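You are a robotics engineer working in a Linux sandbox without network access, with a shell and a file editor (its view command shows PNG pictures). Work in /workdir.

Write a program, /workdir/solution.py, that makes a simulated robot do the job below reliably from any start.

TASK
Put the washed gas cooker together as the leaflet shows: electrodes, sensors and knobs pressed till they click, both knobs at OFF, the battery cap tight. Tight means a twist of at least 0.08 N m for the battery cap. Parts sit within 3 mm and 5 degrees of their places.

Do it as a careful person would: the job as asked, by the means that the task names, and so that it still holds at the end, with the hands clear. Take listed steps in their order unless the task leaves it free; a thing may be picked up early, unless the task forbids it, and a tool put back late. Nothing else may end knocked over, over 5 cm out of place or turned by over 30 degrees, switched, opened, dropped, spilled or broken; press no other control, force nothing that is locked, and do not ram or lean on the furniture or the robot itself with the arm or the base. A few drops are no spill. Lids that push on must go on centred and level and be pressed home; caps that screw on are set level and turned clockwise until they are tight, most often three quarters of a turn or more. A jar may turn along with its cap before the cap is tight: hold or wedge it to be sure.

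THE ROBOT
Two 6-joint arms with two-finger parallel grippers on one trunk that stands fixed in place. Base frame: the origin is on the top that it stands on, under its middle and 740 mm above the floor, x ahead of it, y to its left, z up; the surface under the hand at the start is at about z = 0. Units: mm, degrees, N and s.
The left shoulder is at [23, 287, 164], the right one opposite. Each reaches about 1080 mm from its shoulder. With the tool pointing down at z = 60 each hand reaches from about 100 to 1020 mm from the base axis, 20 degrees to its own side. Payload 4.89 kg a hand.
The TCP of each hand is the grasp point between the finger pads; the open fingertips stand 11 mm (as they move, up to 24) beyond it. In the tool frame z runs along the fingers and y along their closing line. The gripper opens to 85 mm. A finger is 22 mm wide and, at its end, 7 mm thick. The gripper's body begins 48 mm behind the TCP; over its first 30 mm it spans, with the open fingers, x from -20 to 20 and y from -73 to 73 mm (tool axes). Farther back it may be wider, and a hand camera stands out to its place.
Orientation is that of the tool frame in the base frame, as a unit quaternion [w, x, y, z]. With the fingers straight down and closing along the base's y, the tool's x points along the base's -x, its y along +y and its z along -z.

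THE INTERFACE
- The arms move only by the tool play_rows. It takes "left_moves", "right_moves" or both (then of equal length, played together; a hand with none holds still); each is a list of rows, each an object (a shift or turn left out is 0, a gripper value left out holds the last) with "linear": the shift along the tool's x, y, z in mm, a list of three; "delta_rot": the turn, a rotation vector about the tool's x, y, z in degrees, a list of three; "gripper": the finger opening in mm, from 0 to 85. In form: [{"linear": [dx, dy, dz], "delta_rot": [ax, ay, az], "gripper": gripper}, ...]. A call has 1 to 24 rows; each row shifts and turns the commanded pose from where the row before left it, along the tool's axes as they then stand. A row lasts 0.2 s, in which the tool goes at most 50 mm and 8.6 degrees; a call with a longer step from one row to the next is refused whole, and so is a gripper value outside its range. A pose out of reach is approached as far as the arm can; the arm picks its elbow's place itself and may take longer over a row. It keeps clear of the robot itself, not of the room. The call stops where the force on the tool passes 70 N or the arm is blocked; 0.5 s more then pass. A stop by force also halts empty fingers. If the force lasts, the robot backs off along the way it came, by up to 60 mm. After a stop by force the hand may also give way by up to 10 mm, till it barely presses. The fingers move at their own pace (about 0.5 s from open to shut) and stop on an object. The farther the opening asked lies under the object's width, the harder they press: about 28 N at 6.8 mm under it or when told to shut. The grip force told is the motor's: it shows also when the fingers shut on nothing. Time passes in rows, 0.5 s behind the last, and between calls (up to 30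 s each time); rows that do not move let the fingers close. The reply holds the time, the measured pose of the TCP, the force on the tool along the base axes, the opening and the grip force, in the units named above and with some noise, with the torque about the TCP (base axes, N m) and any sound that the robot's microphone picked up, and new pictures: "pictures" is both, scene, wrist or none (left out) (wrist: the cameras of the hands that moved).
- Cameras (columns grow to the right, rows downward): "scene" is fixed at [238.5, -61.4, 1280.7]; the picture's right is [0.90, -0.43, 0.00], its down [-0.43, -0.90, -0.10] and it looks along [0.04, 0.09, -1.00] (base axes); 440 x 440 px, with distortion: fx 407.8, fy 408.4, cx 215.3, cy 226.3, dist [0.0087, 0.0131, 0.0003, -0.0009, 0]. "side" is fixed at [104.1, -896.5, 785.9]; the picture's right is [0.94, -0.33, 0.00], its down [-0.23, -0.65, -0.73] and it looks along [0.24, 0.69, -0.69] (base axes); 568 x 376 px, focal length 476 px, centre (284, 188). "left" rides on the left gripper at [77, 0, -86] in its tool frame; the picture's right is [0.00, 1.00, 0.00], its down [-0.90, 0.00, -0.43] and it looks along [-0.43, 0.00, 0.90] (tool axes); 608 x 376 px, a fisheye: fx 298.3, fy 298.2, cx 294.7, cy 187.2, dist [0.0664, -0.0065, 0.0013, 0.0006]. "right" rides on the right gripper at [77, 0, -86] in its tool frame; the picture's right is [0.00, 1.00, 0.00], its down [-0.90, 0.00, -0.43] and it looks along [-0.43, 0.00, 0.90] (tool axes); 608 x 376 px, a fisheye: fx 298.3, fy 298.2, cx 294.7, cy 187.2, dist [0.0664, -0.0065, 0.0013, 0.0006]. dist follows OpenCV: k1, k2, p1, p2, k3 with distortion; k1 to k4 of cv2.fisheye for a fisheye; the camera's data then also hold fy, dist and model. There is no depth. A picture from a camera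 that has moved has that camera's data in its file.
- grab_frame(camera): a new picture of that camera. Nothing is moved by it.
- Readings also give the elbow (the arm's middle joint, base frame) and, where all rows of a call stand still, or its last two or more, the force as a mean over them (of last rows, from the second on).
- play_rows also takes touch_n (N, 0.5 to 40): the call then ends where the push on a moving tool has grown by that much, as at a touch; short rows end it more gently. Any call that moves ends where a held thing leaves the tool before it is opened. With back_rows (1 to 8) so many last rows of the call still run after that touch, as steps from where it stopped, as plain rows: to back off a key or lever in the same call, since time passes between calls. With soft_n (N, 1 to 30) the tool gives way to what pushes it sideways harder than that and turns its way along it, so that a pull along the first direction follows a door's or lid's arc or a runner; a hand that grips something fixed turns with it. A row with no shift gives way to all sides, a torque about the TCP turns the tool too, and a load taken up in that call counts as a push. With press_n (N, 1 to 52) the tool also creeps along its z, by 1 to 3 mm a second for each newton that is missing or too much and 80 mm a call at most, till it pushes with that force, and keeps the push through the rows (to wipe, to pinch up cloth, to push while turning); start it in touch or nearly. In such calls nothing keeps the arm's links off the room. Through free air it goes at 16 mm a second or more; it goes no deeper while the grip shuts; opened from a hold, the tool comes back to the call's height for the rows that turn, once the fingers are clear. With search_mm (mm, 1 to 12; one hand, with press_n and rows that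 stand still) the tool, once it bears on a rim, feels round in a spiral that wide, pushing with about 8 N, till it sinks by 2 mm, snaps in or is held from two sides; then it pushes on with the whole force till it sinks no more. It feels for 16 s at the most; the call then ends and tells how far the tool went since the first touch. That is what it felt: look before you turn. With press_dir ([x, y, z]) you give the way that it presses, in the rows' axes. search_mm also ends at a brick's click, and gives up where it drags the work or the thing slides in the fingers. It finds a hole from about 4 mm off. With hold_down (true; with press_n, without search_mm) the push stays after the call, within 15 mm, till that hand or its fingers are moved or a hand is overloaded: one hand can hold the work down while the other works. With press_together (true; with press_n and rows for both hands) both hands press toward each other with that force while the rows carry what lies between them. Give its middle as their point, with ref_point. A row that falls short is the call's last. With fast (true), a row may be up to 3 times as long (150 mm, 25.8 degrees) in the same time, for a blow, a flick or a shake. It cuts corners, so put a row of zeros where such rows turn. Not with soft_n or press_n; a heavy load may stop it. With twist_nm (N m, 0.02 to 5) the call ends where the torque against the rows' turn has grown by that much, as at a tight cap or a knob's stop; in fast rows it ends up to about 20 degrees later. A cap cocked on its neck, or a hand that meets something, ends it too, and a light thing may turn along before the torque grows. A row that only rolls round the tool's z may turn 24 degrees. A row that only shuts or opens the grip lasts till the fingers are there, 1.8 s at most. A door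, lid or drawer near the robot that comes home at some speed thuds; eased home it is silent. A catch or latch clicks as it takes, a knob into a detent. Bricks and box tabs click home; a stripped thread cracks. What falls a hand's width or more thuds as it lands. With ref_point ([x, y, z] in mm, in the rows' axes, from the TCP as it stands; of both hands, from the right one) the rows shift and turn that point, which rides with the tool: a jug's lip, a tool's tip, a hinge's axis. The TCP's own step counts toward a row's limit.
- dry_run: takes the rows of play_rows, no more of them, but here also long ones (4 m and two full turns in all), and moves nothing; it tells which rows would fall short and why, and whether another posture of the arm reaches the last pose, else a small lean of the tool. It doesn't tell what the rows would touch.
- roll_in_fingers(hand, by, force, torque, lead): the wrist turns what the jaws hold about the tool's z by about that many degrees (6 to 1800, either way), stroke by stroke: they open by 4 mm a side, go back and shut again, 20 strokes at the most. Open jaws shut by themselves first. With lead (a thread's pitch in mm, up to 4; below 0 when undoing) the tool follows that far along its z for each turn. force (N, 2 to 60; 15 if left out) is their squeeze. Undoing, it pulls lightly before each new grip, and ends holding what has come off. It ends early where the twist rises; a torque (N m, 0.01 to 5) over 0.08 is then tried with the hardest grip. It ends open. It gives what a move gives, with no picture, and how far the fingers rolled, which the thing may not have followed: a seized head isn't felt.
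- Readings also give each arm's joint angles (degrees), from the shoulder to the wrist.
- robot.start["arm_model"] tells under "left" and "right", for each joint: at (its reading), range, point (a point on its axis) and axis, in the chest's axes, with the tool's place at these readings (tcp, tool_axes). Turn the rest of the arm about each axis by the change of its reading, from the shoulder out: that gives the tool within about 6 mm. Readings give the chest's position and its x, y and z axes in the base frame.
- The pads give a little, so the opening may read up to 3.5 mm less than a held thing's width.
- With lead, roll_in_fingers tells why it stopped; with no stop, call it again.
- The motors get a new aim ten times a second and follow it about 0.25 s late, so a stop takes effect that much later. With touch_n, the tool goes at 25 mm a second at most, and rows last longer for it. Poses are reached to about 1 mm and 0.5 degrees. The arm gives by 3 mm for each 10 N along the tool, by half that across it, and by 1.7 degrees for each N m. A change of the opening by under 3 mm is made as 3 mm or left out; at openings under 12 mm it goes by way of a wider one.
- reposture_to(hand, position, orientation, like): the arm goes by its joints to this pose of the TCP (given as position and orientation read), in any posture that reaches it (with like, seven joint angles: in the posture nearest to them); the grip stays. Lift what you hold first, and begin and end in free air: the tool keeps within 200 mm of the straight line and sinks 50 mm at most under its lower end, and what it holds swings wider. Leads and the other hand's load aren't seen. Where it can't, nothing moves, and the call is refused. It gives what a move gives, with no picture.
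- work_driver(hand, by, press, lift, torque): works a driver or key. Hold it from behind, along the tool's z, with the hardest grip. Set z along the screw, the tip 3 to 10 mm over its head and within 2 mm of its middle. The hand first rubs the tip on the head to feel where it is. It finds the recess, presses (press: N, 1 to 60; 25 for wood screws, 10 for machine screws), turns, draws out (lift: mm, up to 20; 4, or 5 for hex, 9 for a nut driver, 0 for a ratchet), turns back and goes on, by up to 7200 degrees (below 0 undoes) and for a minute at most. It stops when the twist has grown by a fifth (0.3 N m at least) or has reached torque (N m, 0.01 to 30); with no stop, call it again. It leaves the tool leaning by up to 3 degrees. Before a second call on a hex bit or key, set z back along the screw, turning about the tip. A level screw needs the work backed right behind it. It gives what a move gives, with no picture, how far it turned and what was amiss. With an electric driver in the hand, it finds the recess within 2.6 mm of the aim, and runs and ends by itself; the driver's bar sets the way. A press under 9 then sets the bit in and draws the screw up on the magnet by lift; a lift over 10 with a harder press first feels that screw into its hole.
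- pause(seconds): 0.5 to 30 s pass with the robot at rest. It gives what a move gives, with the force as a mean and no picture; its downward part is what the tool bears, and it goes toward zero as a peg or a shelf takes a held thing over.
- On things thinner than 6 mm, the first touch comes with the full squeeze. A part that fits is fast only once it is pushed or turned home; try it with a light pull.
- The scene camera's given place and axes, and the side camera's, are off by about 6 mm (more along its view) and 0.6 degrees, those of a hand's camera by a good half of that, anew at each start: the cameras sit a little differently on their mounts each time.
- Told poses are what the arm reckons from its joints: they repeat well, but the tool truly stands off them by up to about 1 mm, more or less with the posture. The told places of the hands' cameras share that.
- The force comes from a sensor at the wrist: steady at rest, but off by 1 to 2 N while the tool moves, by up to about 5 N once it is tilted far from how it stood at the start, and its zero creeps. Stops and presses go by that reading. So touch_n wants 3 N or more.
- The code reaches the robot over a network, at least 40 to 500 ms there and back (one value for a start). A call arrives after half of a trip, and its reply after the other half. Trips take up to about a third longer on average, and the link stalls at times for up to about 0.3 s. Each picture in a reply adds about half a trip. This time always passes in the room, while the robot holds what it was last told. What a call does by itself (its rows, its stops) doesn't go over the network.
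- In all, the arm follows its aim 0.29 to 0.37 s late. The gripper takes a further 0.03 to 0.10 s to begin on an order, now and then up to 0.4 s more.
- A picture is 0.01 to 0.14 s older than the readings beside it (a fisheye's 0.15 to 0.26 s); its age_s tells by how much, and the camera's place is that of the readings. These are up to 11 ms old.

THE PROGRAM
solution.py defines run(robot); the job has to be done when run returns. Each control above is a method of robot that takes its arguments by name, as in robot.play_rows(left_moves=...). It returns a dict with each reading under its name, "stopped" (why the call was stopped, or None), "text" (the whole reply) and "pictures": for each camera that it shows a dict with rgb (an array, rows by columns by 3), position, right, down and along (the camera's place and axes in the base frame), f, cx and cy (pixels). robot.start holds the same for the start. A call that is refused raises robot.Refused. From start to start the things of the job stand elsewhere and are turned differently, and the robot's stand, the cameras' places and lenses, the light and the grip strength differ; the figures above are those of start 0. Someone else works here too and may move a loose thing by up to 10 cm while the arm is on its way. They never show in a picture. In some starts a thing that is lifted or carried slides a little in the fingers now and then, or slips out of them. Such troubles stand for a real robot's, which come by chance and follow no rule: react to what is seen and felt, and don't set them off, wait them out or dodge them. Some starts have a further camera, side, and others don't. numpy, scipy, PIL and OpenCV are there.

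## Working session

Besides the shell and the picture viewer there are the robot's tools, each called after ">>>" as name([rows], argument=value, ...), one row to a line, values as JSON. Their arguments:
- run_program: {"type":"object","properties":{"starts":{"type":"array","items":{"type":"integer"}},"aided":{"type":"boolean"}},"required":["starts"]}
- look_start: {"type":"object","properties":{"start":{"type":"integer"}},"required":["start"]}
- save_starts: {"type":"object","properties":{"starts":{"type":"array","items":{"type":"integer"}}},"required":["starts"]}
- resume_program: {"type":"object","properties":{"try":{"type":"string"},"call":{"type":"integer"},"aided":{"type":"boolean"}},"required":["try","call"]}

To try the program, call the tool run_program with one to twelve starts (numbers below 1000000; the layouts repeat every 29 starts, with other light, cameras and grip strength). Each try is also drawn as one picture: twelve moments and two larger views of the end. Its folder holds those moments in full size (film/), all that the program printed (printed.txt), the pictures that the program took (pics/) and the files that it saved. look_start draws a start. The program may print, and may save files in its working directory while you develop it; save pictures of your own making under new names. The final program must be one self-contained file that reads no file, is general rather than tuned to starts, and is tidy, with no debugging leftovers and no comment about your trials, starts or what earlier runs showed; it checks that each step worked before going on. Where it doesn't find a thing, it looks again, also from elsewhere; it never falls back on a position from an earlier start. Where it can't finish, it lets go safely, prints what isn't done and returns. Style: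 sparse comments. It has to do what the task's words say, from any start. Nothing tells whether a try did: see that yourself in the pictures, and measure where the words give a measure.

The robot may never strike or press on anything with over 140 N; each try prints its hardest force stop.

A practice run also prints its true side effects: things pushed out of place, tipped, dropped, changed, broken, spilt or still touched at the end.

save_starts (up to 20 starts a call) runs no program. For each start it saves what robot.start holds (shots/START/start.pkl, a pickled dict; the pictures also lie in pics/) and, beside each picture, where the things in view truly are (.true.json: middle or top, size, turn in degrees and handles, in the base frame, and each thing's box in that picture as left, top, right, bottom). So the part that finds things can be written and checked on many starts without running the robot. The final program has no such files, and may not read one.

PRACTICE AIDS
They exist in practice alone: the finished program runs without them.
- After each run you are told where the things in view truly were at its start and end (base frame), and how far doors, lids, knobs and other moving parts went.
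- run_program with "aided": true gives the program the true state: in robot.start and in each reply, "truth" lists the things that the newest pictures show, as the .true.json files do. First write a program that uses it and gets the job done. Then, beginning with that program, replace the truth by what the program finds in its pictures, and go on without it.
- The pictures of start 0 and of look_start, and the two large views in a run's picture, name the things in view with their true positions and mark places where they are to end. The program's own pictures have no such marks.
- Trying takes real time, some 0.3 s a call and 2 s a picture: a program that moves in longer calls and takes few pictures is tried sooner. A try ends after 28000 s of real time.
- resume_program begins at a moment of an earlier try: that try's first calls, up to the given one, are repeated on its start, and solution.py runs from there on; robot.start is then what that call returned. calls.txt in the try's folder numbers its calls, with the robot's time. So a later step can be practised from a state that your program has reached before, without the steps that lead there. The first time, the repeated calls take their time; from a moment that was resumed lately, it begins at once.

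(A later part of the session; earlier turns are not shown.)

```bash
cd /workdir && ls && wc -l src/*.py dev/*.py && cat build.sh && cat src/a_geom.py src/b_arm.py
```

```text
__pycache__
build.sh
data
dev
mont.py
old
pics
runs
shots
solution.py
src
start0
v
    93 src/a_geom.py
   195 src/b_arm.py
   195 src/c_view.py
   423 src/d_parts.py
   173 src/e_find.py
   142 src/f_hand.py
    83 src/g_bench.py
   204 src/h_scout.py
   128 src/i_plan.py
   265 src/j_job.py
    45 dev/base0.py
    15 dev/e1.py
    55 dev/e2.py
    17 dev/e3.py
    29 dev/e4.py
    10 dev/e5.py
     3 dev/ed.py
    37 dev/exp_common.py
    33 dev/geo.py
    16 dev/inhand.py
     9 dev/known0.py
   198 dev/load.py
    26 dev/m_body.py
    25 dev/m_parts.py
    35 dev/m_parts2.py
     6 dev/mkdata.py
    13 dev/pics.py
    38 dev/spy.py
    98 dev/sv.py
    22 dev/t1.py
     9 dev/t10.py
    36 dev/t11.py
     7 dev/t12.py
    12 dev/t13.py
    25 dev/t14.py
    20 dev/t15.py
    10 dev/t16.py
     8 dev/t17.py
    13 dev/t18.py
    10 dev/t19.py
    17 dev/t2.py
    18 dev/t20.py
    19 dev/t21.py
     8 dev/t22.py
     9 dev/t23.py
     9 dev/t24.py
    10 dev/t25.py
     8 dev/t26.py
    10 dev/t27.py
     7 dev/t28.py
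    10 dev/t3.py
    26 dev/t4.py
     8 dev/t5.py
    14 dev/t6.py
     8 dev/t7.py
     7 dev/t8.py
    12 dev/t9.py
     8 dev/t_fk.py
  2989 total
#!/bin/bash
cd /workdir; cat src/*.py "$@" > solution.py; python3 -m py_compile solution.py
"""Puts the washed gas cooker together, step by step as its leaflet shows. Units: mm, degrees, N."""
import copy
import itertools
from contextlib import suppress
from dataclasses import dataclass, replace

import cv2
import numpy as np
from scipy.optimize import linear_sum_assignment
from scipy.spatial.transform import Rotation

X, Y, Z = np.eye(3)


class Trouble(Exception):
    """A step did not work out."""


# ---------------------------------------------------------------- frames

def frame(position=(0, 0, 0), rotvec=(0, 0, 0)):
    T = np.eye(4)
    T[:3, :3] = cv2.Rodrigues(np.radians(np.asarray(rotvec, float)))[0]
    T[:3, 3] = position
    return T


def shift(x=0, y=0, z=0):
    return frame((x, y, z))


def turn(axis, angle):
    return frame(rotvec=axis * angle)


def upright(x, y, z=0, yaw=0):
    return frame((x, y, z), Z * yaw)


def inverse(T):
    out = np.eye(4)
    out[:3, :3] = T[:3, :3].T
    out[:3, 3] = -T[:3, :3].T @ T[:3, 3]
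    return out


def apply(T, points):
    return np.asarray(points, float) @ T[:3, :3].T + T[:3, 3]


def rotvec_of(T):
    return Rotation.from_matrix(T[:3, :3]).as_rotvec(degrees=True)


def heading_of(vector):
    return np.degrees(np.arctan2(vector[1], vector[0]))


def tilt_of(T):
    return np.degrees(np.arccos(np.clip(T[2, 2], -1, 1)))


def wrap(angle, period=360):
    return (angle + period / 2) % period - period / 2


def norm(v, axis=-1):
    return np.linalg.norm(v, axis=axis)


def gap(A, B):
    """Distance and angle between two poses."""
    D = inverse(A) @ B
    return norm(D[:3, 3]), norm(rotvec_of(D))


def between(A, B, share, turn_share=None):
    D = inverse(A) @ B
    return A @ frame(D[:3, 3] * share, rotvec_of(D) * (share if turn_share is None else turn_share))


def line(A, B, step, angle=6):
    far, turned = gap(A, B)
    n = int(max(1, np.ceil(far / step), np.ceil(turned / angle)))
    return [between(A, B, (i + 1) / n) for i in range(n)]


def compass(angles):
    a = np.radians(np.asarray(angles, float))
    return np.stack([np.cos(a), np.sin(a), 0 * a], -1)


DOWN = turn(Y, 180)


# ---------------------------------------------------------------- the arms and the room round them

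MAST = np.array([[0, 0, 15, 57], [35, 0, 65, 42], [-45, 0, 65, 55], [0, 0, 65, 50]]
                + [[-10, 0, z, 34] for z in range(110, 800, 35)], float)


def fingertip(width):
    """How far the fingertips stand beyond the TCP."""
    return np.sqrt(57.15 ** 2 - (width / 2 - 5) ** 2) - 32.9


def hand_balls(width):
    """The hand as balls (x, y, z, radius) in the tool frame."""
    tip, half = fingertip(width), width / 2
    balls = [(0, 0, -108, 44), (82, 0, -98, 24), (55, 0, -116, 16), (-44, 0, -100, 26)]
    for s in (-1, 1):
        balls += [(0, s * 22, -70, 26), (0, s * 50, -62, 24), (0, s * (half / 2 + 30), tip / 2 - 52, 22),
                  (0, s * (half + 15), tip - 48, 20), (0, s * (half + 8), tip - 27, 9),
                  (0, s * (half + 8), tip - 13, 6)]
        balls += [(x, s * (half + y), tip - z, 0) for x in (-11, -5.5, 0, 5.5, 11)
                  for y, z in ((0, 0), (7, 0), (0, 11), (7, 11), (3.5, 24))]
    return np.array(balls, float)


class Arm:
    """Kinematics of one arm, elbow up. The left arm is the mirror image of the right one."""
    SHOULDER, UPPER, FORE, SIDE, WRIST, TOOL = 138, 425, 392.2, 134, 100, 242

    def __init__(self, model, chest):
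        self.base = np.array(model['point'][0]) + chest
        self.mirror = np.array([1, np.sign(model['axis'][0][2]), 1])
        self.low, self.high = np.delete(np.array(model['range']), 2, 0).T + [[4], [-4]]
        self.low[[2, 4]], self.high[[2, 4]] = (12, 22), (156, 158)
        self.column = np.array([[*self.base[:2], z, r] for z, r in ((10, 77), (60, 66), (115, 63), (175, 63))])

    def _links(self, Q):
        a = np.radians(np.atleast_2d(Q)).T[:, :, None]
        zero = 0 * a[0]
        ahead = np.hstack([np.cos(a[0]), np.sin(a[0]), zero])
        side = np.hstack([-np.sin(a[0]), np.cos(a[0]), zero])
        upper, fore, wrist, under = (np.sin(t) * ahead + np.cos(t) * Z for t in (
            a[1], a[1] + a[2], a[1] + a[2] - a[3] + np.pi / 2, a[1] + a[2] - a[3] + np.pi))
        z = np.sin(a[4]) * under + np.cos(a[4]) * side
        x = -np.cos(a[5]) * wrist + np.sin(a[5]) * np.cross(z, -wrist)
        side, upper, fore, wrist, x, z = (v * self.mirror for v in (side, upper, fore, wrist, x, z))
        T = np.tile(np.eye(4), (len(x), 1, 1))
        T[:, :3, :3] = np.stack([x, np.cross(z, x), z], -1)
        T[:, :3, 3] = (self.base + self.UPPER * upper + self.FORE * fore + self.SIDE * side
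                       + self.WRIST * wrist + self.TOOL * z)
        return T, side, upper, fore, wrist, z

    def tool(self, q):
        return self._links(q)[0][0]

    def joints(self, T):
        """The joint angles for a tool pose, or None."""
        x, z = T[:3, 0] * self.mirror, T[:3, 2] * self.mirror
        v = (T[:3, 3] - self.base) * self.mirror - self.TOOL * z
        reach = np.hypot(v[0], v[1])
        if reach < self.SIDE + 45:
            return None
        q0 = np.arctan2(v[1], v[0]) - np.arcsin(self.SIDE / reach)
        ahead, side = np.array([np.cos(q0), np.sin(q0), 0]), np.array([-np.sin(q0), np.cos(q0), 0])
        pitch = np.arctan2(-z @ ahead, -z[2])
        wrist = np.cos(pitch) * ahead - np.sin(pitch) * Z
        u, w = v @ ahead - self.WRIST * np.cos(pitch), v[2] + self.WRIST * np.sin(pitch)
        cos_elbow = (u * u + w * w - self.UPPER ** 2 - self.FORE ** 2) / (2 * self.UPPER * self.FORE)
        if abs(cos_elbow) >= 1:
            return None
        q2 = np.arccos(cos_elbow)
        q1 = np.arctan2(u, w) - np.arctan2(self.FORE * np.sin(q2), self.UPPER + self.FORE * cos_elbow)
        q = np.degrees([q0, q1, q2, q1 + q2 - pitch, np.arccos(np.clip(z @ side, -1, 1)),
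                        np.arctan2(x @ np.cross(z, -wrist), -x @ wrist)])
        q[0] = wrap(q[0])
        return q if np.all((q > self.low) & (q < self.high)) else None

    def balls(self, Q, tool_balls):
        """Balls of the upper arm, of the forearm and wrist, and of the hand, for each row of Q."""
        T, side, upper, fore, wrist, z = self._links(Q)
        elbow = self.base + self.UPPER * upper
        bend = elbow + self.FORE * fore
        cross = bend + self.SIDE * side + self.WRIST * wrist
        near = [(self.base + 70 * side, 62), (self.base + self.SHOULDER * side, 68)]
        near += [(self.base + self.SHOULDER * side + t * upper, 56) for t in np.arange(60, 400, 60)]
        near += [(elbow + t * side, r) for t, r in ((self.SHOULDER, 68), (70, 62), (7, 64))]
        far = [(elbow + 7 * side + t * fore, 44) for t in np.arange(70, 380, 50)]
        far += [(bend + t * side, 50) for t in (0, 60, self.SIDE)]
        far += [(cross + t * wrist, 46) for t in (-118, -50)] + [(cross + t * z, 46) for t in (-18, 30, 85)]
        groups = [np.stack([np.column_stack([p, np.full(len(p), r)]) for p, r in g], 1) for g in (near, far)]
        hand = np.repeat(tool_balls[None], len(T), 0)
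        hand[..., :3] = np.einsum('nij,kj->nki', T[:, :3, :3], tool_balls[:, :3]) + T[:, None, :3, 3]
        return groups + [hand]


def ball_gap(a, b):
    """Smallest gap between two sets of balls, for each leading index."""
    p, q = a[..., :3], np.swapaxes(b[..., :3], -1, -2)
    squares = (p * p).sum(-1, keepdims=True) + (q * q).sum(-2, keepdims=True) - 2 * p @ q
    return (np.sqrt(np.abs(squares)) - a[..., :, None, 3] - b[..., None, :, 3]).min((-1, -2))


def solid_gap(beside, above):
    return np.hypot(np.maximum(beside, 0), np.maximum(above, 0)) + np.minimum(np.maximum(beside, above), 0)


@dataclass
class Room:
    """Obstacles: posts (x, y, bore, radius, top), convex blocks (planes, top), balls and a floor."""
    posts: np.ndarray
    blocks: list
    balls: np.ndarray
    floor: float

    def clearance(self, balls, landing=False):
        """At a landing the pads' corners (balls of no size) may come close to what is under them."""
        p, r = balls[..., :3], balls[..., 3]
        stretch = np.where(landing & (r == 0), 30, 1)
        d = (p[..., 2] - self.floor) * stretch
        for planes, top in self.blocks:
            d = np.minimum(d, solid_gap((p @ planes[:, :3].T - planes[:, 3]).max(-1), (p[..., 2] - top) * stretch))
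        for x, y, bore, radius, top in self.posts:
            near = (p[..., 2] - r < top + 30) & (np.abs(p[..., 1] - y) - r < radius + 60)
            if near.any():
                radial = np.hypot(*(p[near][:, :2] - [x, y]).T)
                radial = np.maximum(radial - radius, (bore or -99) - radial)
                d[near] = np.minimum(d[near], solid_gap(radial, (p[near][:, 2] - top) * stretch[near]))
        large = r.reshape(-1, r.shape[-1])[0] > 0
        others = ball_gap(balls[..., large | (np.arange(len(large)) % 4 == 0), :], self.balls)
        return np.minimum((d - r).min(-1), others - 4)


def block(T, top, *planes):
    """A convex obstacle from its top and planes (normal, point) given in the frame T."""
    normals = [T[:3, :3] @ n / norm(n) for n, _ in planes]
    return np.array([[*n, n @ apply(T, p)] for n, (_, p) in zip(normals, planes)]), top


def arm_clearance(arm, Q, tool_balls, room, landing=False):
    """How far the arm stays from the room and from itself, for each row of Q."""
    near, far, hand = arm.balls(Q, tool_balls)
    own = np.concatenate([near[:, :8], np.repeat(arm.column[None], len(near), 0)], 1)
    links = np.concatenate([near, far], 1)
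    links[:, 2:, 3] += 8
    links[:, :4, 2] += 90  # nothing on the table reaches up to a shoulder
    return np.min([room.clearance(links), room.clearance(hand, landing), ball_gap(hand, own) - 22,
                   ball_gap(far[:, 5:], own) - 20, ball_gap(hand[:, 1:4], far[:, :9]) - 12], 0)


def joint_path(stations, step=3.0):
    out = [stations[0]]
    for a, b in zip(stations, stations[1:]):
        n = int(np.ceil(np.abs((b - a) * [1.5, 1.2, 1, 0.7, 0.7, 0.45]).max() / step + 1e-6))
        out += [a + (b - a) * (i + 1) / n for i in range(n)]
    return np.array(out)


def plan_path(arm, start, goal, clearance, rng):
    """Joint-space stations from start to goal that keep clear, or None."""
    ends = clearance(np.array([start, goal]))

    def free(stations, margin):
        Q = joint_path(stations)
        allowed = np.minimum(margin, np.minimum(*(end - 1 + 1.5 * np.abs(Q - q).max(1)
                                                  for end, q in zip(ends, (start, goal)))))
        return np.all(clearance(Q) >= allowed)

    def lifted(q, height):
        T = arm.tool(q)
        top = arm.joints(shift(z=max(0, height - T[2, 3])) @ T)
        return q if top is None else top

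    for margin, height in itertools.product((20, 9), (0, 120, 160, 200, 250, 320, 400)):
        stations = [start, lifted(start, height), lifted(goal, height), goal]
        if free(stations, margin):
            return stations
    trees = [[[start]], [[goal]]]
    for i in range(500):
        mine, other = trees[i % 2], trees[1 - i % 2]
        aim = start + (goal - start) * rng.uniform() + rng.normal(0, [30, 25, 20, 30, 15, 40])
        aim = np.clip(aim, arm.low, arm.high)
        trail = min(mine, key=lambda t: norm(t[-1] - aim))
        aim = trail[-1] + (aim - trail[-1]) * min(1, 35 / norm(aim - trail[-1]))
        if arm.joints(arm.tool(aim)) is None or not free([trail[-1], aim], 10):
            continue
        mine.append(trail + [aim])
        back = min(other, key=lambda t: norm(t[-1] - aim))
        if free([aim, back[-1]], 10):
            stations = (mine[-1] + back[::-1])[::1 - 2 * (i % 2)]
            for k in range(len(stations) - 2, 0, -1):
                if free([stations[k - 1], stations[k + 1]], 10):
                    del stations[k]
            return stations
    return None
```

```bash
cd /workdir && cat src/c_view.py src/d_parts.py
```

```text
# ---------------------------------------------------------------- pictures

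def sample(image, uv):
    flat = np.asarray(uv, np.float32).reshape(-1, 1, 2) if np.ndim(uv) != 3 else uv.astype(np.float32)
    return cv2.remap(image, flat, None, cv2.INTER_LINEAR).reshape(np.shape(uv)[:-1] + image.shape[2:])


def hue_of(rgb):
    """Redness and yellowness as log ratios: shadows hardly change them."""
    logs = np.log(rgb + 10)
    return logs[..., :2] - logs[..., 1:]


class View:
    """A picture with its camera. The mount is a small correction of the camera's told pose."""

    def __init__(self, picture, tool=None):
        self.rgb = picture['rgb'].astype(np.float32)
        self.told = np.eye(4)
        self.told[:3] = np.column_stack([picture[k] for k in ('right', 'down', 'along', 'position')])
        self.focal = np.array([picture['f'], picture.get('fy', picture['f'])])
        self.centre = np.array([picture['cx'], picture['cy']])
        self.fisheye = picture.get('model') == 'fisheye'
        self.dist = np.array(picture.get('dist', np.zeros(5)), float)
        self.tool = tool
        self.free = np.zeros(self.rgb.shape[:2], np.uint8)
        self.free[4:-4, 4:-4] = 1
        self.remount(np.zeros(6))

    def remount(self, mount):
        self.pose = self.told @ frame(mount[:3], mount[3:])
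        self.eye = self.pose[:3, 3]

    def project(self, points):
        x, y, z = np.moveaxis((points - self.eye) @ self.pose[:3, :3], -1, 0)
        k, r = self.dist, np.hypot(x, y) + 1e-9
        angle = np.minimum(np.arctan2(r, z), 1.4 if self.fisheye else 1.1)
        if self.fisheye:
            s = angle * np.polyval([*k[::-1], 1], angle ** 2) / r
            a, b = x * s, y * s
        else:
            a, b, r2 = x * np.tan(angle) / r, y * np.tan(angle) / r, np.tan(angle) ** 2
            s = np.polyval([k[4], k[1], k[0], 1], r2)
            a, b = (a * s + 2 * k[2] * a * b + k[3] * (r2 + 2 * a * a),
                    b * s + 2 * k[3] * a * b + k[2] * (r2 + 2 * b * b))
        return np.stack([a, b], -1) * self.focal + self.centre

    def shows(self, points):
        return sample(self.free * np.float32(1), self.project(points)) > 0.99

    def hide_balls(self, balls):
        for ball, uv in zip(balls, self.project(balls[:, :3])):
            v = ball[:3] - self.eye
            if v @ self.pose[:3, 2] > 0 and norm(v) > 1.3 * ball[3]:
                a = np.cross(v, self.pose[:3, 1] + 1e-3)
                rim = compass(np.arange(0, 360, 30))[:, :2] @ [a / norm(a), np.cross(v, a) / norm(v) / norm(a)]
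                self.hide(ball[:3] + rim * ball[3] * 1.08)

    def hide(self, points):
        cv2.fillConvexPoly(self.free, cv2.convexHull(self.project(points).round().astype(np.int32)), 0)

    def without(self, *pieces):
        view = copy.copy(self)
        view.free = self.free.copy()
        for points in pieces:
            view.hide(points)
        return view

    def hide_fingers(self, width):
        tip, half = fingertip(width), width / 2
        for s in (-1, 1):
            pad = [(x, y, z) for x in (-12, 12) for y in (half - 1, half + 8.5) for z in (tip + 1, tip - 38)]
            back = [(x, y, z) for x in (-8, 8) for y in (half + 6, half + 16) for z in (tip - 5, tip - 38)]
            links = [(x, y, z) for x in (-21, 21) for y, z in (
                (half - 1, tip - 37), (half + 36, tip - 37), (78, -62), (60, -90), (2, -90), (2, -55))]
            for corners in (pad, back, links):
                self.hide(apply(self.tool, np.array(corners) * [1, s, 1]))


# ---------------------------------------------------------------- fitting shapes to the edges in pictures

def circle(radius, z, centre=(0, 0), count=None):
    """Edge points with their tangents, as rows of six."""
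    out = compass(np.linspace(0, 360, count or int(np.clip(radius * 3, 20, 96)), endpoint=False))
    return np.hstack([out * radius + [*centre, z], np.cross(Z, out)])


def segment(a, b, pitch=3.0):
    a, b = np.array(a, float), np.array(b, float)
    n = int(max(2, norm(b - a) / pitch))
    return np.hstack([a + np.outer((np.arange(n) + 0.5) / n, b - a), np.tile((b - a) / norm(b - a), (n, 1))])


def moved(T, edges):
    return np.hstack([apply(T, edges[:, :3]), edges[:, 3:] @ T[:3, :3].T])


class Shape:
    """A solid of revolution about z, given by its profile of (radius, z), counter-clockwise."""

    def __init__(self, *profile):
        self.profile = p = np.array(profile, float)
        self.radius, self.height = p.max(0)
        self.bore = p[:, 0].min()
        grid = np.stack(np.meshgrid(np.arange(0, self.radius + 1, 0.25), np.arange(-1, self.height + 1, 0.25)), -1)
        outline = np.vstack([p, p[::-1] * [-1, 1]] if self.bore == 0 else [p]).astype(np.float32)
        self.solid = np.array([[cv2.pointPolygonTest(outline, tuple(q), True) > 0.15 for q in row] for row in grid])
        before, after = p - np.roll(p, 1, 0), np.roll(p, -1, 0) - p
        convex = (before[:, 0] * after[:, 1] > before[:, 1] * after[:, 0]) & (p[:, 0] > 0)
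        self.circles = np.vstack([circle(r, z) for r, z in p[convex]])
        self.walls = [(r, z, dr / dz, dz) for (r, z), (dr, dz) in zip(p, after) if dz > 4 and abs(dr) < dz / 8 and r]

    def posts(self, foot):
        steps = [(r, z) for r, z in self.profile if np.all(self.profile >= [r, z], 1).sum() == 1]
        return [(*foot[:2], self.bore * (self.bore > 30), r, foot[2] + z) for r, z in steps]

    def covers(self, points):
        column = np.minimum(np.hypot(points[..., 0], points[..., 1]) * 4 + 0.5, self.solid.shape[1] - 1)
        row = np.clip(points[..., 2] * 4 + 4.5, 0, self.solid.shape[0] - 1)
        return self.solid[row.astype(int), column.astype(int)]

    def in_sight(self, points, eye):
        rays = (eye - points) / norm(eye - points)[:, None]
        steps = np.arange(1, min(2 * self.radius + self.height, self.height / (abs(rays[:, 2]).min() + 0.01)), 1.2)
        return ~self.covers(points[:, None] + steps[:, None] * rays[:, None]).any(1)

    def edges(self, eye):
        """The rims and flanks that an eye sees."""
        edges, away = [self.circles], np.hypot(*eye[:2])
        for r, z, taper, height in self.walls:
            if away > r + 0.15 * abs(eye[2]):
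                half = np.degrees(np.arccos(np.clip((r + taper * (eye[2] - z)) / away, -1, 1)))
                for out in compass(heading_of(eye) + np.array([half, -half])):
                    edges.append(segment(*(out * (r + taper * h) + Z * (z + h) for h in (0.7, height - 0.7)), 1.2))
        edges = np.vstack(edges)
        return edges[self.in_sight(edges[:, :3], eye)]


def seek_edges(view, points, tangents, span):
    """Looks across each expected edge; gives pixel, normal, offset of the edge found, and a weight."""
    uv = view.project(points)
    along = view.project(points + 0.5 * tangents) - uv
    along /= norm(along)[:, None] + 1e-9
    normal = along[:, ::-1] * [1, -1]
    steps = np.arange(-span - 1.5, span + 1.6, 0.5)
    lines = uv[:, None] + steps[:, None] * normal[:, None]
    profile = sum(sample(view.rgb, lines + t * along[:, None]) for t in (-1, 0, 1)) / 3
    change = profile[:, 4:] - profile[:, :-4]
    level = profile.mean((1, 2))[:, None] + 40
    slope = np.sqrt((change ** 2).mean(-1) + 3 * change.var(-1)) / level
    steps = steps[2:-2]
    peak = (slope[:, 1:-1] >= slope[:, 2:]) & (slope[:, 1:-1] >= slope[:, :-2])
    merit = peak * slope[:, 1:-1] ** 0.7 * np.exp(-0.8 * (steps[1:-1] / span) ** 2)
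    i, rows = merit.argmax(1) + 1, np.arange(len(uv))
    a, b, c = slope[rows, i - 1], slope[rows, i], slope[rows, i + 1]
    offset = steps[i] + 0.25 * np.clip((c - a) / (2 * b - a - c + 1e-6), -1, 1)
    seen = sample(view.free * np.float32(1), uv) > 0.99
    seen &= sample(view.free * np.float32(1), uv + offset[:, None] * normal) > 0.99
    return uv, normal, offset, seen * (merit.max(1) > 0) * b ** 2 / (b ** 2 + 0.06 ** 2), seen


def fit(views, edges, pose_of, start, loose, spans=(5, 3, 2, 1.5, 1.5), prepare=None):
    """Fits parameters so that edges(eye), placed at pose_of(x), meet the edges in the pictures.

    Gives the parameters, the share of the visible edges that were met, and the share that was visible."""
    start, loose = np.array(start, float), np.array(loose, float)
    x = start.copy()

    def pixels(x, shapes):
        if prepare:
            prepare(x)
        return np.vstack([v.project(apply(pose_of(x), s[:, :3])) for v, s in zip(views, shapes)])

    for span in spans:
        T = pose_of(x)
        shapes = [edges(apply(inverse(T), v.eye)) for v in views]
        found = [seek_edges(v, apply(T, s[:, :3]), s[:, 3:] @ T[:3, :3].T, span) for v, s in zip(views, shapes)]
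        uv, normal, offset, weight, seen = (np.concatenate(f) for f in zip(*found))
        J = np.stack([((pixels(x + d, shapes) - uv) * normal).sum(1) / 0.05 for d in np.eye(len(x)) * 0.05], 1)
        step, prior = np.zeros(len(x)), (0.7 / loose) ** 2
        for scale in (1, 0.5, 0.3, 0.3):
            w = weight / (1 + ((offset - J @ step) / (scale * span)) ** 2) ** 2
            step = np.linalg.solve(J.T * w @ J + np.diag(prior), J.T * w @ offset + prior * (start - x))
        x = x + step
        pixels(x, shapes)
    met = weight * (np.abs(offset - J @ step) < 1)
    return x, met.sum() / max(seen.sum(), 1), seen.mean()


def refine(views, edges, T, loose, spans=(5, 3, 2, 1.5, 1.5)):
    """Fits a pose; loose tells how far it may be off along and about its own axes."""
    x, met, seen = fit(views, edges, lambda x: T @ frame(x[:3], x[3:]), np.zeros(6), np.maximum(loose, 1e-3), spans)
    return T @ frame(x[:3], x[3:]), met, seen


# ---------------------------------------------------------------- the cooker and its parts
# The cooker's frame lies in the middle of its plate, x to the rear, y to the left.

def tube(bore, radius, height):
    return Shape((bore, 0), (radius, 0), (radius, height), (bore, height))


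def facing(yaw, lean=0.0, roll=0.0):
    """A hand that points down. Its camera trails the heading yaw; a positive lean lifts the camera."""
    return turn(Z, yaw) @ turn(X, roll) @ turn(Y, lean) @ DOWN


@dataclass
class Hold:
    """A way to grip a part: the tool's pose in the part's frame.

    The hand comes along its fingers from back mm away, and may end with a tuck. Shutting may shift the part, so
    that the tool then has the pose shut."""
    pose: np.ndarray
    width: float
    opening: float
    cost: float = 0
    shut: np.ndarray = None
    tuck: tuple = (0, 0, 0)
    back: float = 0

    @property
    def carrying(self):
        return replace(self, pose=self.pose if self.shut is None else self.shut,
                       opening=min(self.opening, self.width + 13))

    def turned(self, T, cost=0):
        return replace(self, pose=T @ self.pose, shut=T @ self.carrying.pose, cost=self.cost + cost)


@dataclass(eq=False)
class Kind:
    """A round part. The fingers reach down its widest wall to the height reach; entry is the depth of its seat."""
    name: str
    colour: str
    shape: Shape
    reach: float
    entry: float
    push: float = 6
    turns = np.arange(0, 360, 15)
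    look_back = 55
    round = True

    @property
    def clicks(self):
        return self.push >= 20

    @property
    def thickness(self):
        """What lies between the fingers."""
        return 2 * self.shape.radius if self.shape.bore < 30 else 5

    @property
    def wall(self):
        """The heights between which the part is widest."""
        heights = self.shape.profile[self.shape.profile[:, 0] > self.shape.radius - 1.5, 1]
        return heights.min(), heights.max()

    @property
    def reversal(self):
        """Turns the part upside down about the middle of its widest wall."""
        return shift(z=sum(self.wall)) @ turn(X, 180)

    def edges(self, eye):
        return self.shape.edges(eye)

    def outline(self, eye):
        edges = self.edges(eye)
        return edges[edges[:, 2] > 0.45 * self.shape.height] if eye[2] > 2 * norm(eye[:2]) else edges

    def skin(self, eye):
        """Points on the surface that show the part's colour."""
        p = self.shape.profile
        areas = (p[:, 0] ** 2 - np.roll(p[:, 0], -1) ** 2)
        return circle(*(p + np.roll(p, -1, 0))[areas.argmax()] / 2, count=24)[:, :3]

    def patches(self, eye):
        return [(self.colour, self.skin(eye))]

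    def corners(self):
        return self.shape.circles[::3, :3]

    def hull(self):
        r, h = self.shape.radius, self.shape.height
        return np.vstack([circle(r, z, count=int(max(6, r / 2)))[:, :3] for z in (0, h)])

    def pieces(self):
        """Convex pieces that together cover the part."""
        if self.shape.bore < 30:
            return [self.hull()]
        return [np.vstack([compass([a, a + 22.5]) * r + z * Z for r, z in self.shape.profile])
                for a in np.arange(0, 360, 22.5)]

    def bears(self, T, xy):
        return norm(xy - T[:2, 3]) < self.shape.radius

    def posts(self, T):
        """The part as obstacles."""
        if tilt_of(T) < 4:
            return self.upright_posts(T)
        return [(x, y, 0, 3, z) for x, y, z in apply(T, self.corners())]

    def upright_posts(self, T):
        return self.shape.posts(T[:3, 3])

    def laid(self, T):
        """The part in the attitude T with its middle over the origin and its lowest point at z = 0."""
        x, y, _ = apply(T, Z * self.shape.height / 2)
        return shift(-x, -y, -apply(T, self.corners())[:, 2].min()) @ T

    def restings(self):
        return [shift()]

    def tumblings(self):
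        """Attitudes that stand for all in which the part may lie after a fall."""
        return [self.laid(turn(Z, yaw) @ turn(Y, -tilt)) for tilt, count in (
            (0, 1), (14, 6), (28, 10), (45, 12), (66, 12), (90, 12)) for yaw in np.arange(count) * 360 / count]

    def alikes(self, T):
        """The poses that have much the same outline, the likeliest first."""
        return [T, T @ self.reversal]

    def across(self, reach, lean, room=13):
        width = 2 * self.shape.radius
        corner = np.sign(lean) * np.interp(abs(lean), (0, 12, 22, 42, 55), (0, 3, 7, 7, 9))
        drop = (11 - abs(corner)) * np.sin(np.radians(abs(lean)))
        pose = shift(z=reach + drop) @ facing(0, lean) @ shift(x=corner, z=-fingertip(width))
        return Hold(pose, width, min(width + room, 85), abs(lean) / 4)

    def holds(self, thing):
        """Grips that serve to fit the part."""
        holds = [self.across(self.reach, lean) for lean in (0, 12, 22, 32, 42, -12, -22, -32)]
        return holds[:1] + [hold.turned(shift(), 12 * (self in (KNOB, BATTERY_CAP))) for hold in holds[1:]]

    def shifting_holds(self, thing):
        """Grips that only lift the part out of a tight place, or turn it over."""
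        low, high = self.wall
        holds = [self.across(reach, lean, room).turned(shift(), cost + (13 - room) / 2)
                 for reach, cost in ((low + 1.2, 0), (max(high - 9, low + 2.5), 3), (high - 3.5, 9))
                 for lean in (0, 22, -22, 42, -42, 60, -52) for room in (13, 6)]
        return [hold.turned(self.reversal) for hold in holds] if thing.overturned else holds


class SpillRing(Kind):
    """Too wide for the jaws; it hangs level when the pads lie flat on its sloping wall."""
    look_back = 85

    @property
    def reversal(self):
        return shift(z=self.shape.height) @ turn(X, 180)

    def pinch(self, depth, tuck=0.0):
        """The pads overlap the wall by depth. The tuck slips the outer finger farther under it."""
        rim = shift(y=-(self.shape.bore + 14.3), z=14.2) @ facing(0, roll=41)
        before = rim @ shift(z=depth - fingertip(5))
        pose = shift(y=tuck) @ before
        step = (inverse(before) @ pose)[:3, 3]
        return [Hold(pose @ T, 5, 12.5, cost, before @ shift(z=step[2]) @ T, step @ T[:3, :3])
                for T, cost in ((shift(), 0), (turn(Z, 180), 1))]

    def holds(self, thing):
        return self.pinch(6.8, 4.5)

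    def shifting_holds(self, thing):
        middle = shift(y=-(self.shape.bore + 8.4), z=7.4)
        if thing.overturned:
            return [hold.turned(middle @ turn(X, 180) @ inverse(middle)) for hold in self.pinch(8)]
        return self.holds(thing) + [hold.turned(middle @ turn(X, -upright) @ inverse(middle), 8 + upright / 5)
                                    for hold in self.pinch(8) for upright in (10, 25, 41)]


class PanSupport(Kind):
    """A ring with four fins; it is gripped by one of them."""
    turns = np.arange(0, 360, 90)
    look_back = 120
    round = False

    def edges(self, eye):
        edges = [self.shape.edges(eye - 10.5 * Z) + np.r_[10.5 * Z, 0, 0, 0]]
        for yaw in self.turns:
            T = turn(Z, yaw)
            near = 2.55 * np.sign(apply(inverse(T), eye)[1])
            edges.append(moved(T, np.vstack([
                segment((31, -near, 58.3), (75, -near, 58.3)), segment((31, near, 46.8), (65, near, 46.8)),
                segment((30.5, -2, 58.3), (30.5, 2, 58.3), 1.3), segment((75.3, -2, 58.3), (75.3, 2, 58.3), 1.3)])))
        return np.vstack(edges)

    def skin(self, eye):
        return super().skin(eye) + 10.5 * Z

    def corners(self):
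        fins = [compass(self.turns) * r + z * Z for r, z in [(72, 0), (75, 38)] + [(r, 58) for r in range(31, 76, 11)]]
        return np.vstack(fins + [super().corners() + 10.5 * Z])

    def hull(self):
        return np.vstack([circle(76, 10, count=32)[:, :3]] + [compass(self.turns) * 74 + z * Z for z in (0, 58)])

    def pieces(self):
        fin = [(x, y, z) for y in (-3, 3) for x, z in ((30, 46), (30, 59), (76, 59), (76, 46))]
        leg = list(itertools.product((65, 76), (-3, 3), (0, 59)))
        return ([piece + 10.5 * Z for piece in super().pieces()]
                + [apply(turn(Z, yaw), piece) for yaw in self.turns for piece in (fin, leg)])

    def upright_posts(self, T):
        fins = apply(T, [out * r for out in compass(self.turns) for r in range(33, 76, 8)])
        return [(*T[:2, 3], 67, 76, T[2, 3] + 18)] + [(x, y, 0, 4.5, z + 59) for x, y, z in fins]

    def restings(self):
        return [turn(Z, yaw) for yaw in range(0, 90, 6)]

    def alikes(self, T):
        return [T @ turn(Z, yaw) for yaw in range(0, 90, 10)]

    def holds(self, thing):
        return [Hold(shift(x=-43, z=self.reach) @ facing(yaw, lean) @ shift(z=-fingertip(5)), 5, 20, cost)
                for yaw, lean, cost in ((0, 0, 0), (180, 0, 2), (0, 20, 5), (0, -20, 5), (180, 20, 6), (180, -20, 6))]

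    def shifting_holds(self, thing):
        return self.holds(thing) + [Hold(shift(x=-60, z=47) @ facing(yaw, lean) @ shift(z=-fingertip(5)), 5, 20, 9)
                                    for yaw in (0, 180) for lean in (0, 45, -45)]


class Rod(Kind):
    """A slim part. Lying (x up), it is gripped with a leaning hand, so that it can be stood up."""

    def skin(self, eye):
        spots = compass(heading_of(eye) + np.array([-25, 0, 25])) * self.shape.radius
        return np.vstack([spots + Z * z for z in (17, 20, 23, 26)])

    def patches(self, eye):
        top = circle(self.shape.radius * 0.7, self.shape.profile[:, 1][-4], count=12)[:, :3]
        flank = [(self.colour, self.skin(eye))] * int(eye[2] < 5 * norm(eye[:2]))
        return flank + [('white' if self is BATTERY else self.colour, top)] * int(eye[2] > 2 * norm(eye[:2]))

    def posts(self, T):
        if tilt_of(T) < 20:
            return self.upright_posts(T)
        spots = apply(T, np.outer(np.linspace(0.1, 0.9, 6) * self.shape.height, Z))
        return [(x, y, 0, self.shape.radius, z + self.shape.radius) for x, y, z in spots]

    def restings(self):
        return [self.laid(turn(Z, yaw) @ LYING) for yaw in range(0, 360, 15)] + [shift()] * (self is BATTERY)

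    def tumblings(self):
        return [self.laid(turn(Z, yaw) @ turn(Y, -slope) @ LYING) for slope, yaws in (
            (0, range(0, 180, 15)), (22, range(0, 360, 15)), (48, range(0, 360, 30))) for yaw in yaws] + [shift()]

    def alikes(self, T):
        return super().alikes(T) if tilt_of(T) > 25 else [T]

    def holds(self, thing):
        if not thing.lying:
            return super().holds(thing)
        r, holds = self.shape.radius, []
        for lean in (30, 25, 36, 42, 20):
            along = self.reach + min(1.8 * r / np.tan(np.radians(lean)), 19.5)
            pose = shift(0.5 - r, 0, along) @ inverse(LYING) @ facing(180, -lean) @ shift(x=-11, z=-fingertip(2 * r))
            holds.append(Hold(pose, 2 * r, 2 * r + 9, abs(lean - 30) / 3))
        return holds

    def shifting_holds(self, thing):
        """A lying part may be lifted across its width, by its ends, or askew."""
        if not thing.lying:
            return super().shifting_holds(thing)
        r, length, holds = self.shape.radius, self.shape.height, []
        for yaw, lean, aside in itertools.product(range(0, 360, 15), (0, 15, 30, 42, -15, -30), (0, -5, 5)):
            askew = abs(wrap(yaw, 180))
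            sin, cos = np.sin(np.radians(askew)), np.cos(np.radians(askew))
            width = 2 * r if askew <= 45 else length * sin
            if lean and (aside or askew > 50):
                continue
            opening = max(2 * r, min(length, 22 / max(cos, 0.1)) * sin + 2 * r * cos * (askew < 70)) + 9
            pose, shut = (shift(0.5 - r, 0, length * (0.56 if askew < 45 else 0.5)) @ inverse(LYING) @ facing(a, lean)
                          @ shift(x=aside + 9 * np.sign(lean), z=-fingertip(width) - 0.9 * bool(lean))
                          for a in (yaw, yaw - wrap(yaw, 180) * (askew <= 45)))
            cost = np.interp(askew, (0, 30, 45, 60, 75, 90), (0, 3, 12, 14, 6, 5)) + abs(lean) / 5 + abs(aside) / 2
            holds.append(Hold(pose, width, opening, cost, shut))
        return holds + [hold.turned(shift(x=r - 2), 10) for hold in holds if thing.perched]


class Rack(Kind):
    round = False

    def restings(self):
        return [turn(Z, yaw) for yaw in range(-90, 90, 3)]

    def bears(self, T, xy):
        return np.all(np.abs((xy - T[:2, 3]) @ T[:2, :2]) < (18, 90), -1)

    def skin(self, eye):
        return np.array([(x, y, 17.8) for x in (-11, 11) for y in range(-80, 81, 20)])

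    def hull(self):
        return np.array(list(itertools.product((-18, 18), range(-90, 91, 45), (0, 17.8))))

    def edges(self, eye):
        corners = [(18, 90, 17.8), (-18, 90, 17.8), (-18, -90, 17.8), (18, -90, 17.8)]
        return np.vstack([segment(a, b, 5) for a, b in zip(corners, np.roll(corners, 1, 0))]
                         + [circle(2.5, 17.8, (0, y), 10) for y in RACK_HOLES])

    def upright_posts(self, T):
        return [(x, y, 0, 7, 18) for x, y, _ in apply(T, [(x, y, 0) for x in (-11.5, 0, 11.5)
                                                          for y in np.linspace(-84, 84, 21)])]


# Redness, yellowness and lightness against the table's wood: the usual values and their spread.
COLOURS = {'navy': ((-0.17, -0.39, -1.05), (0.06, 0.1, 0.35)), 'black': ((-0.1, -0.19, -0.8), (0.06, 0.08, 0.35)),
           'grey': ((-0.12, -0.21, 0.1), (0.06, 0.08, 0.4)), 'white': ((-0.1, -0.17, 0.3), (0.06, 0.08, 0.3)),
           'brass': ((0.04, 0.26, 0), (0.09, 0.2, 0.45)), 'copper': ((0.26, 0.1, -0.25), (0.11, 0.13, 0.4)),
           'red': ((0.8, -0.1, -0.5), (0.35, 0.2, 0.5)), 'wood': ((0.08, 0.03, 0), (0.08, 0.1, 0.4)),
           'blue': ((-0.2, -0.3, -0.85), (0.17, 0.22, 0.35))}
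PLANES = np.array([4, 8, 13, 18, 24, 50, 58, 66, 70, 75, 80, 85, 112, 120])
LYING = turn(Z, 180) @ turn(Y, -90)
PINS = SENSOR, ELECTRODE = [
    Rod(name, colour, Shape((0, 0), (2.1, 0), (2.1, 9), (4.4, 9), (4.4, 28), (tip, 28), (tip, 33), (0, 33)), 12.5, 9, 24)
    for name, colour, tip in (('flame sensor', 'copper', 1.8), ('spark electrode', 'white', 1.2))]
BATTERY = Rod('battery', 'blue', Shape((0, 0), (7, 0), (7, 48.7), (2.5, 48.7), (2.5, 50), (0, 50)), 40, 42)
BATTERY_CAP = Kind('battery cap', 'red', tube(0, 14.1, 23.8), 8, 11, 4)
BEZEL = Kind('knob bezel', 'grey', Shape((9, 0), (26.4, 0), (26.2, 7), (9, 8.1)), 1.2, 9)
KNOB = Kind('gas knob', 'black', Shape((0, 0), (19.1, 0), (17.7, 23.7), (0, 23.7)), 8, 15, 20)
PAN_SUPPORT = PanSupport('pan support', 'black', tube(67.6, 75.5, 7), 43, 8)
RACK = Rack('rack', 'wood', tube(0, 18, 18), 0, 0)
RACK_HOLES = (-72, -36, 36, 72)


class Burner:
    def __init__(self, size, y, grown):
        self.centre = np.array([40, y, 0])
        g = grown
        self.disc = Shape((0, 0), (38.8 + g, 0), (38.8 + g, 5.1), (10, 6), (10, 15), (8.4, 17), (0, 17))
        self.sockets = [self.centre + compass(a) * (31.45 + g) for a in (-45, 45)]
        self.cups = self.centre + compass([0, 90, 180, 270]) * 72
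        self.stem = np.array([-83, y, 0])
        self.spill_ring = SpillRing(f'{size} spill ring', 'navy', Shape(
            (40.25 + g, 1), (46 + g, 0), (55.9 + g, 14.2), (53.5 + g, 14.2)), 0, 42)
        collar = [(21, 14.7), (20.8, 20.2), (18.2, 20.4), (18.2, 15), (10.9, 15)] if g else [
            (13.5, 14.5), (13.4, 19.8), (11.2, 20)]
        self.head = Kind(f'{size} burner head', 'grey', Shape(
            (10.9, 0), (21.9 + g, 0), (21.9 + g, 14.6), *collar), 3, 12)
        self.flame_ring = Kind(f'{size} flame ring', 'brass', Shape(
            (14.4 + g, 0), (22 + g, 0), (22 + g, 11.5), (15.3 + g, 11)), 2, 7)
        self.cap = Kind(f'{size} burner cap', 'black', Shape(
            (0, 0), (13 + g, 0), (13 + g, 6.5), (22 + g, 6.5), (22 + g, 14), (0, 14)), 7.5, 8)


BURNERS = [Burner('large', 103, 7.05), Burner('small', -103, 0)]
PLATE = np.array([(130, 209.7, 0), (-130, 209.7, 0), (-130, -209.7, 0), (130, -209.7, 0)])
PLATE_HEIGHT = 61.5
PLATE_RIM = np.vstack([segment(a, b, 6) for a, b in zip(PLATE, np.roll(PLATE, 1, 0))])
BODY = np.vstack([PLATE_RIM[:, :3], PLATE_RIM[:, :3] - PLATE_HEIGHT * Z])
SOCKET, CUP, BATTERY_TUBE = tube(2.6, 5.8, 15.4), tube(6.2, 8.2, 6.6), tube(7.7, 10, 8.1)
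STEM = Shape((0, 0), (8.35, 0), (8.35, 6.2), (3, 8), (3, 23.5), (0, 23.5))
FITTINGS = [(BATTERY_TUBE, np.array([-83, 0, 0]))] + [
    fitting for b in BURNERS for fitting in [(b.disc, b.centre), (STEM, b.stem)]
    + [(SOCKET, p) for p in b.sockets] + [(CUP, p) for p in b.cups]]


def cooker_edges(eye):
    return np.vstack([PLATE_RIM] + [circle(3, 0, (-116.3, b.centre[1])) for b in BURNERS]
                     + [shape.edges(eye - p) + np.r_[p, 0, 0, 0] for shape, p in FITTINGS])


@dataclass(eq=False)
class Seat:
    """Where a part belongs, in the cooker's frame."""
    kind: Kind
    pose: np.ndarray
    thing: object = None


def seats():
    """All places, in the leaflet's order."""
    out = [Seat(kind, frame(b.sockets[i] + 6.5 * Z)) for i, kind in enumerate((SENSOR, ELECTRODE)) for b in BURNERS]
    for name, z in (('spill_ring', 0), ('head', 6), ('flame_ring', 20.6), ('cap', 25.6)):
        out += [Seat(getattr(b, name), frame(b.centre + z * Z)) for b in BURNERS]
    out += [Seat(PAN_SUPPORT, frame(b.centre)) for b in BURNERS]
    out += [Seat(BEZEL, frame(b.stem)) for b in BURNERS] + [Seat(BATTERY, shift(-83, 0, -29.5))]
    return out + [Seat(KNOB, frame(b.stem + 9.6 * Z, 180 * Z)) for b in BURNERS] + [Seat(BATTERY_CAP, shift(-83, 0, 0))]


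@dataclass(eq=False)
class Thing:
    kind: Kind
    pose: np.ndarray
    score: float = 1
    seated: bool = False
    doubted: bool = False

    @property
    def lying(self):
        return isinstance(self.kind, Rod) and 25 < tilt_of(self.pose) < 155

    @property
    def overturned(self):
        return not self.lying and tilt_of(self.pose) > 112

    @property
    def perched(self):
        """Whether it rests askew or on something else."""
        if self.lying:
            return self.middle[2] > self.kind.shape.radius + 3
        return tilt_of(self.pose) > 7

    @property
    def middle(self):
        return apply(self.pose, Z * self.kind.shape.height / 2)

    def edges(self, eye):
        """A slim part that stands in the rack shows only what is above it."""
        edges = self.kind.edges(eye)
        racked = isinstance(self.kind, Rod) and not self.lying and 2 < self.pose[2, 3] < 12
        return edges[edges[:, 2] + self.pose[2, 3] > 17.5] if racked else edges

    def turned(self):
        """The poses that look alike, or nearly."""
        return [self.pose] if self.lying else [self.pose @ turn(Z, a) for a in self.kind.turns]
```

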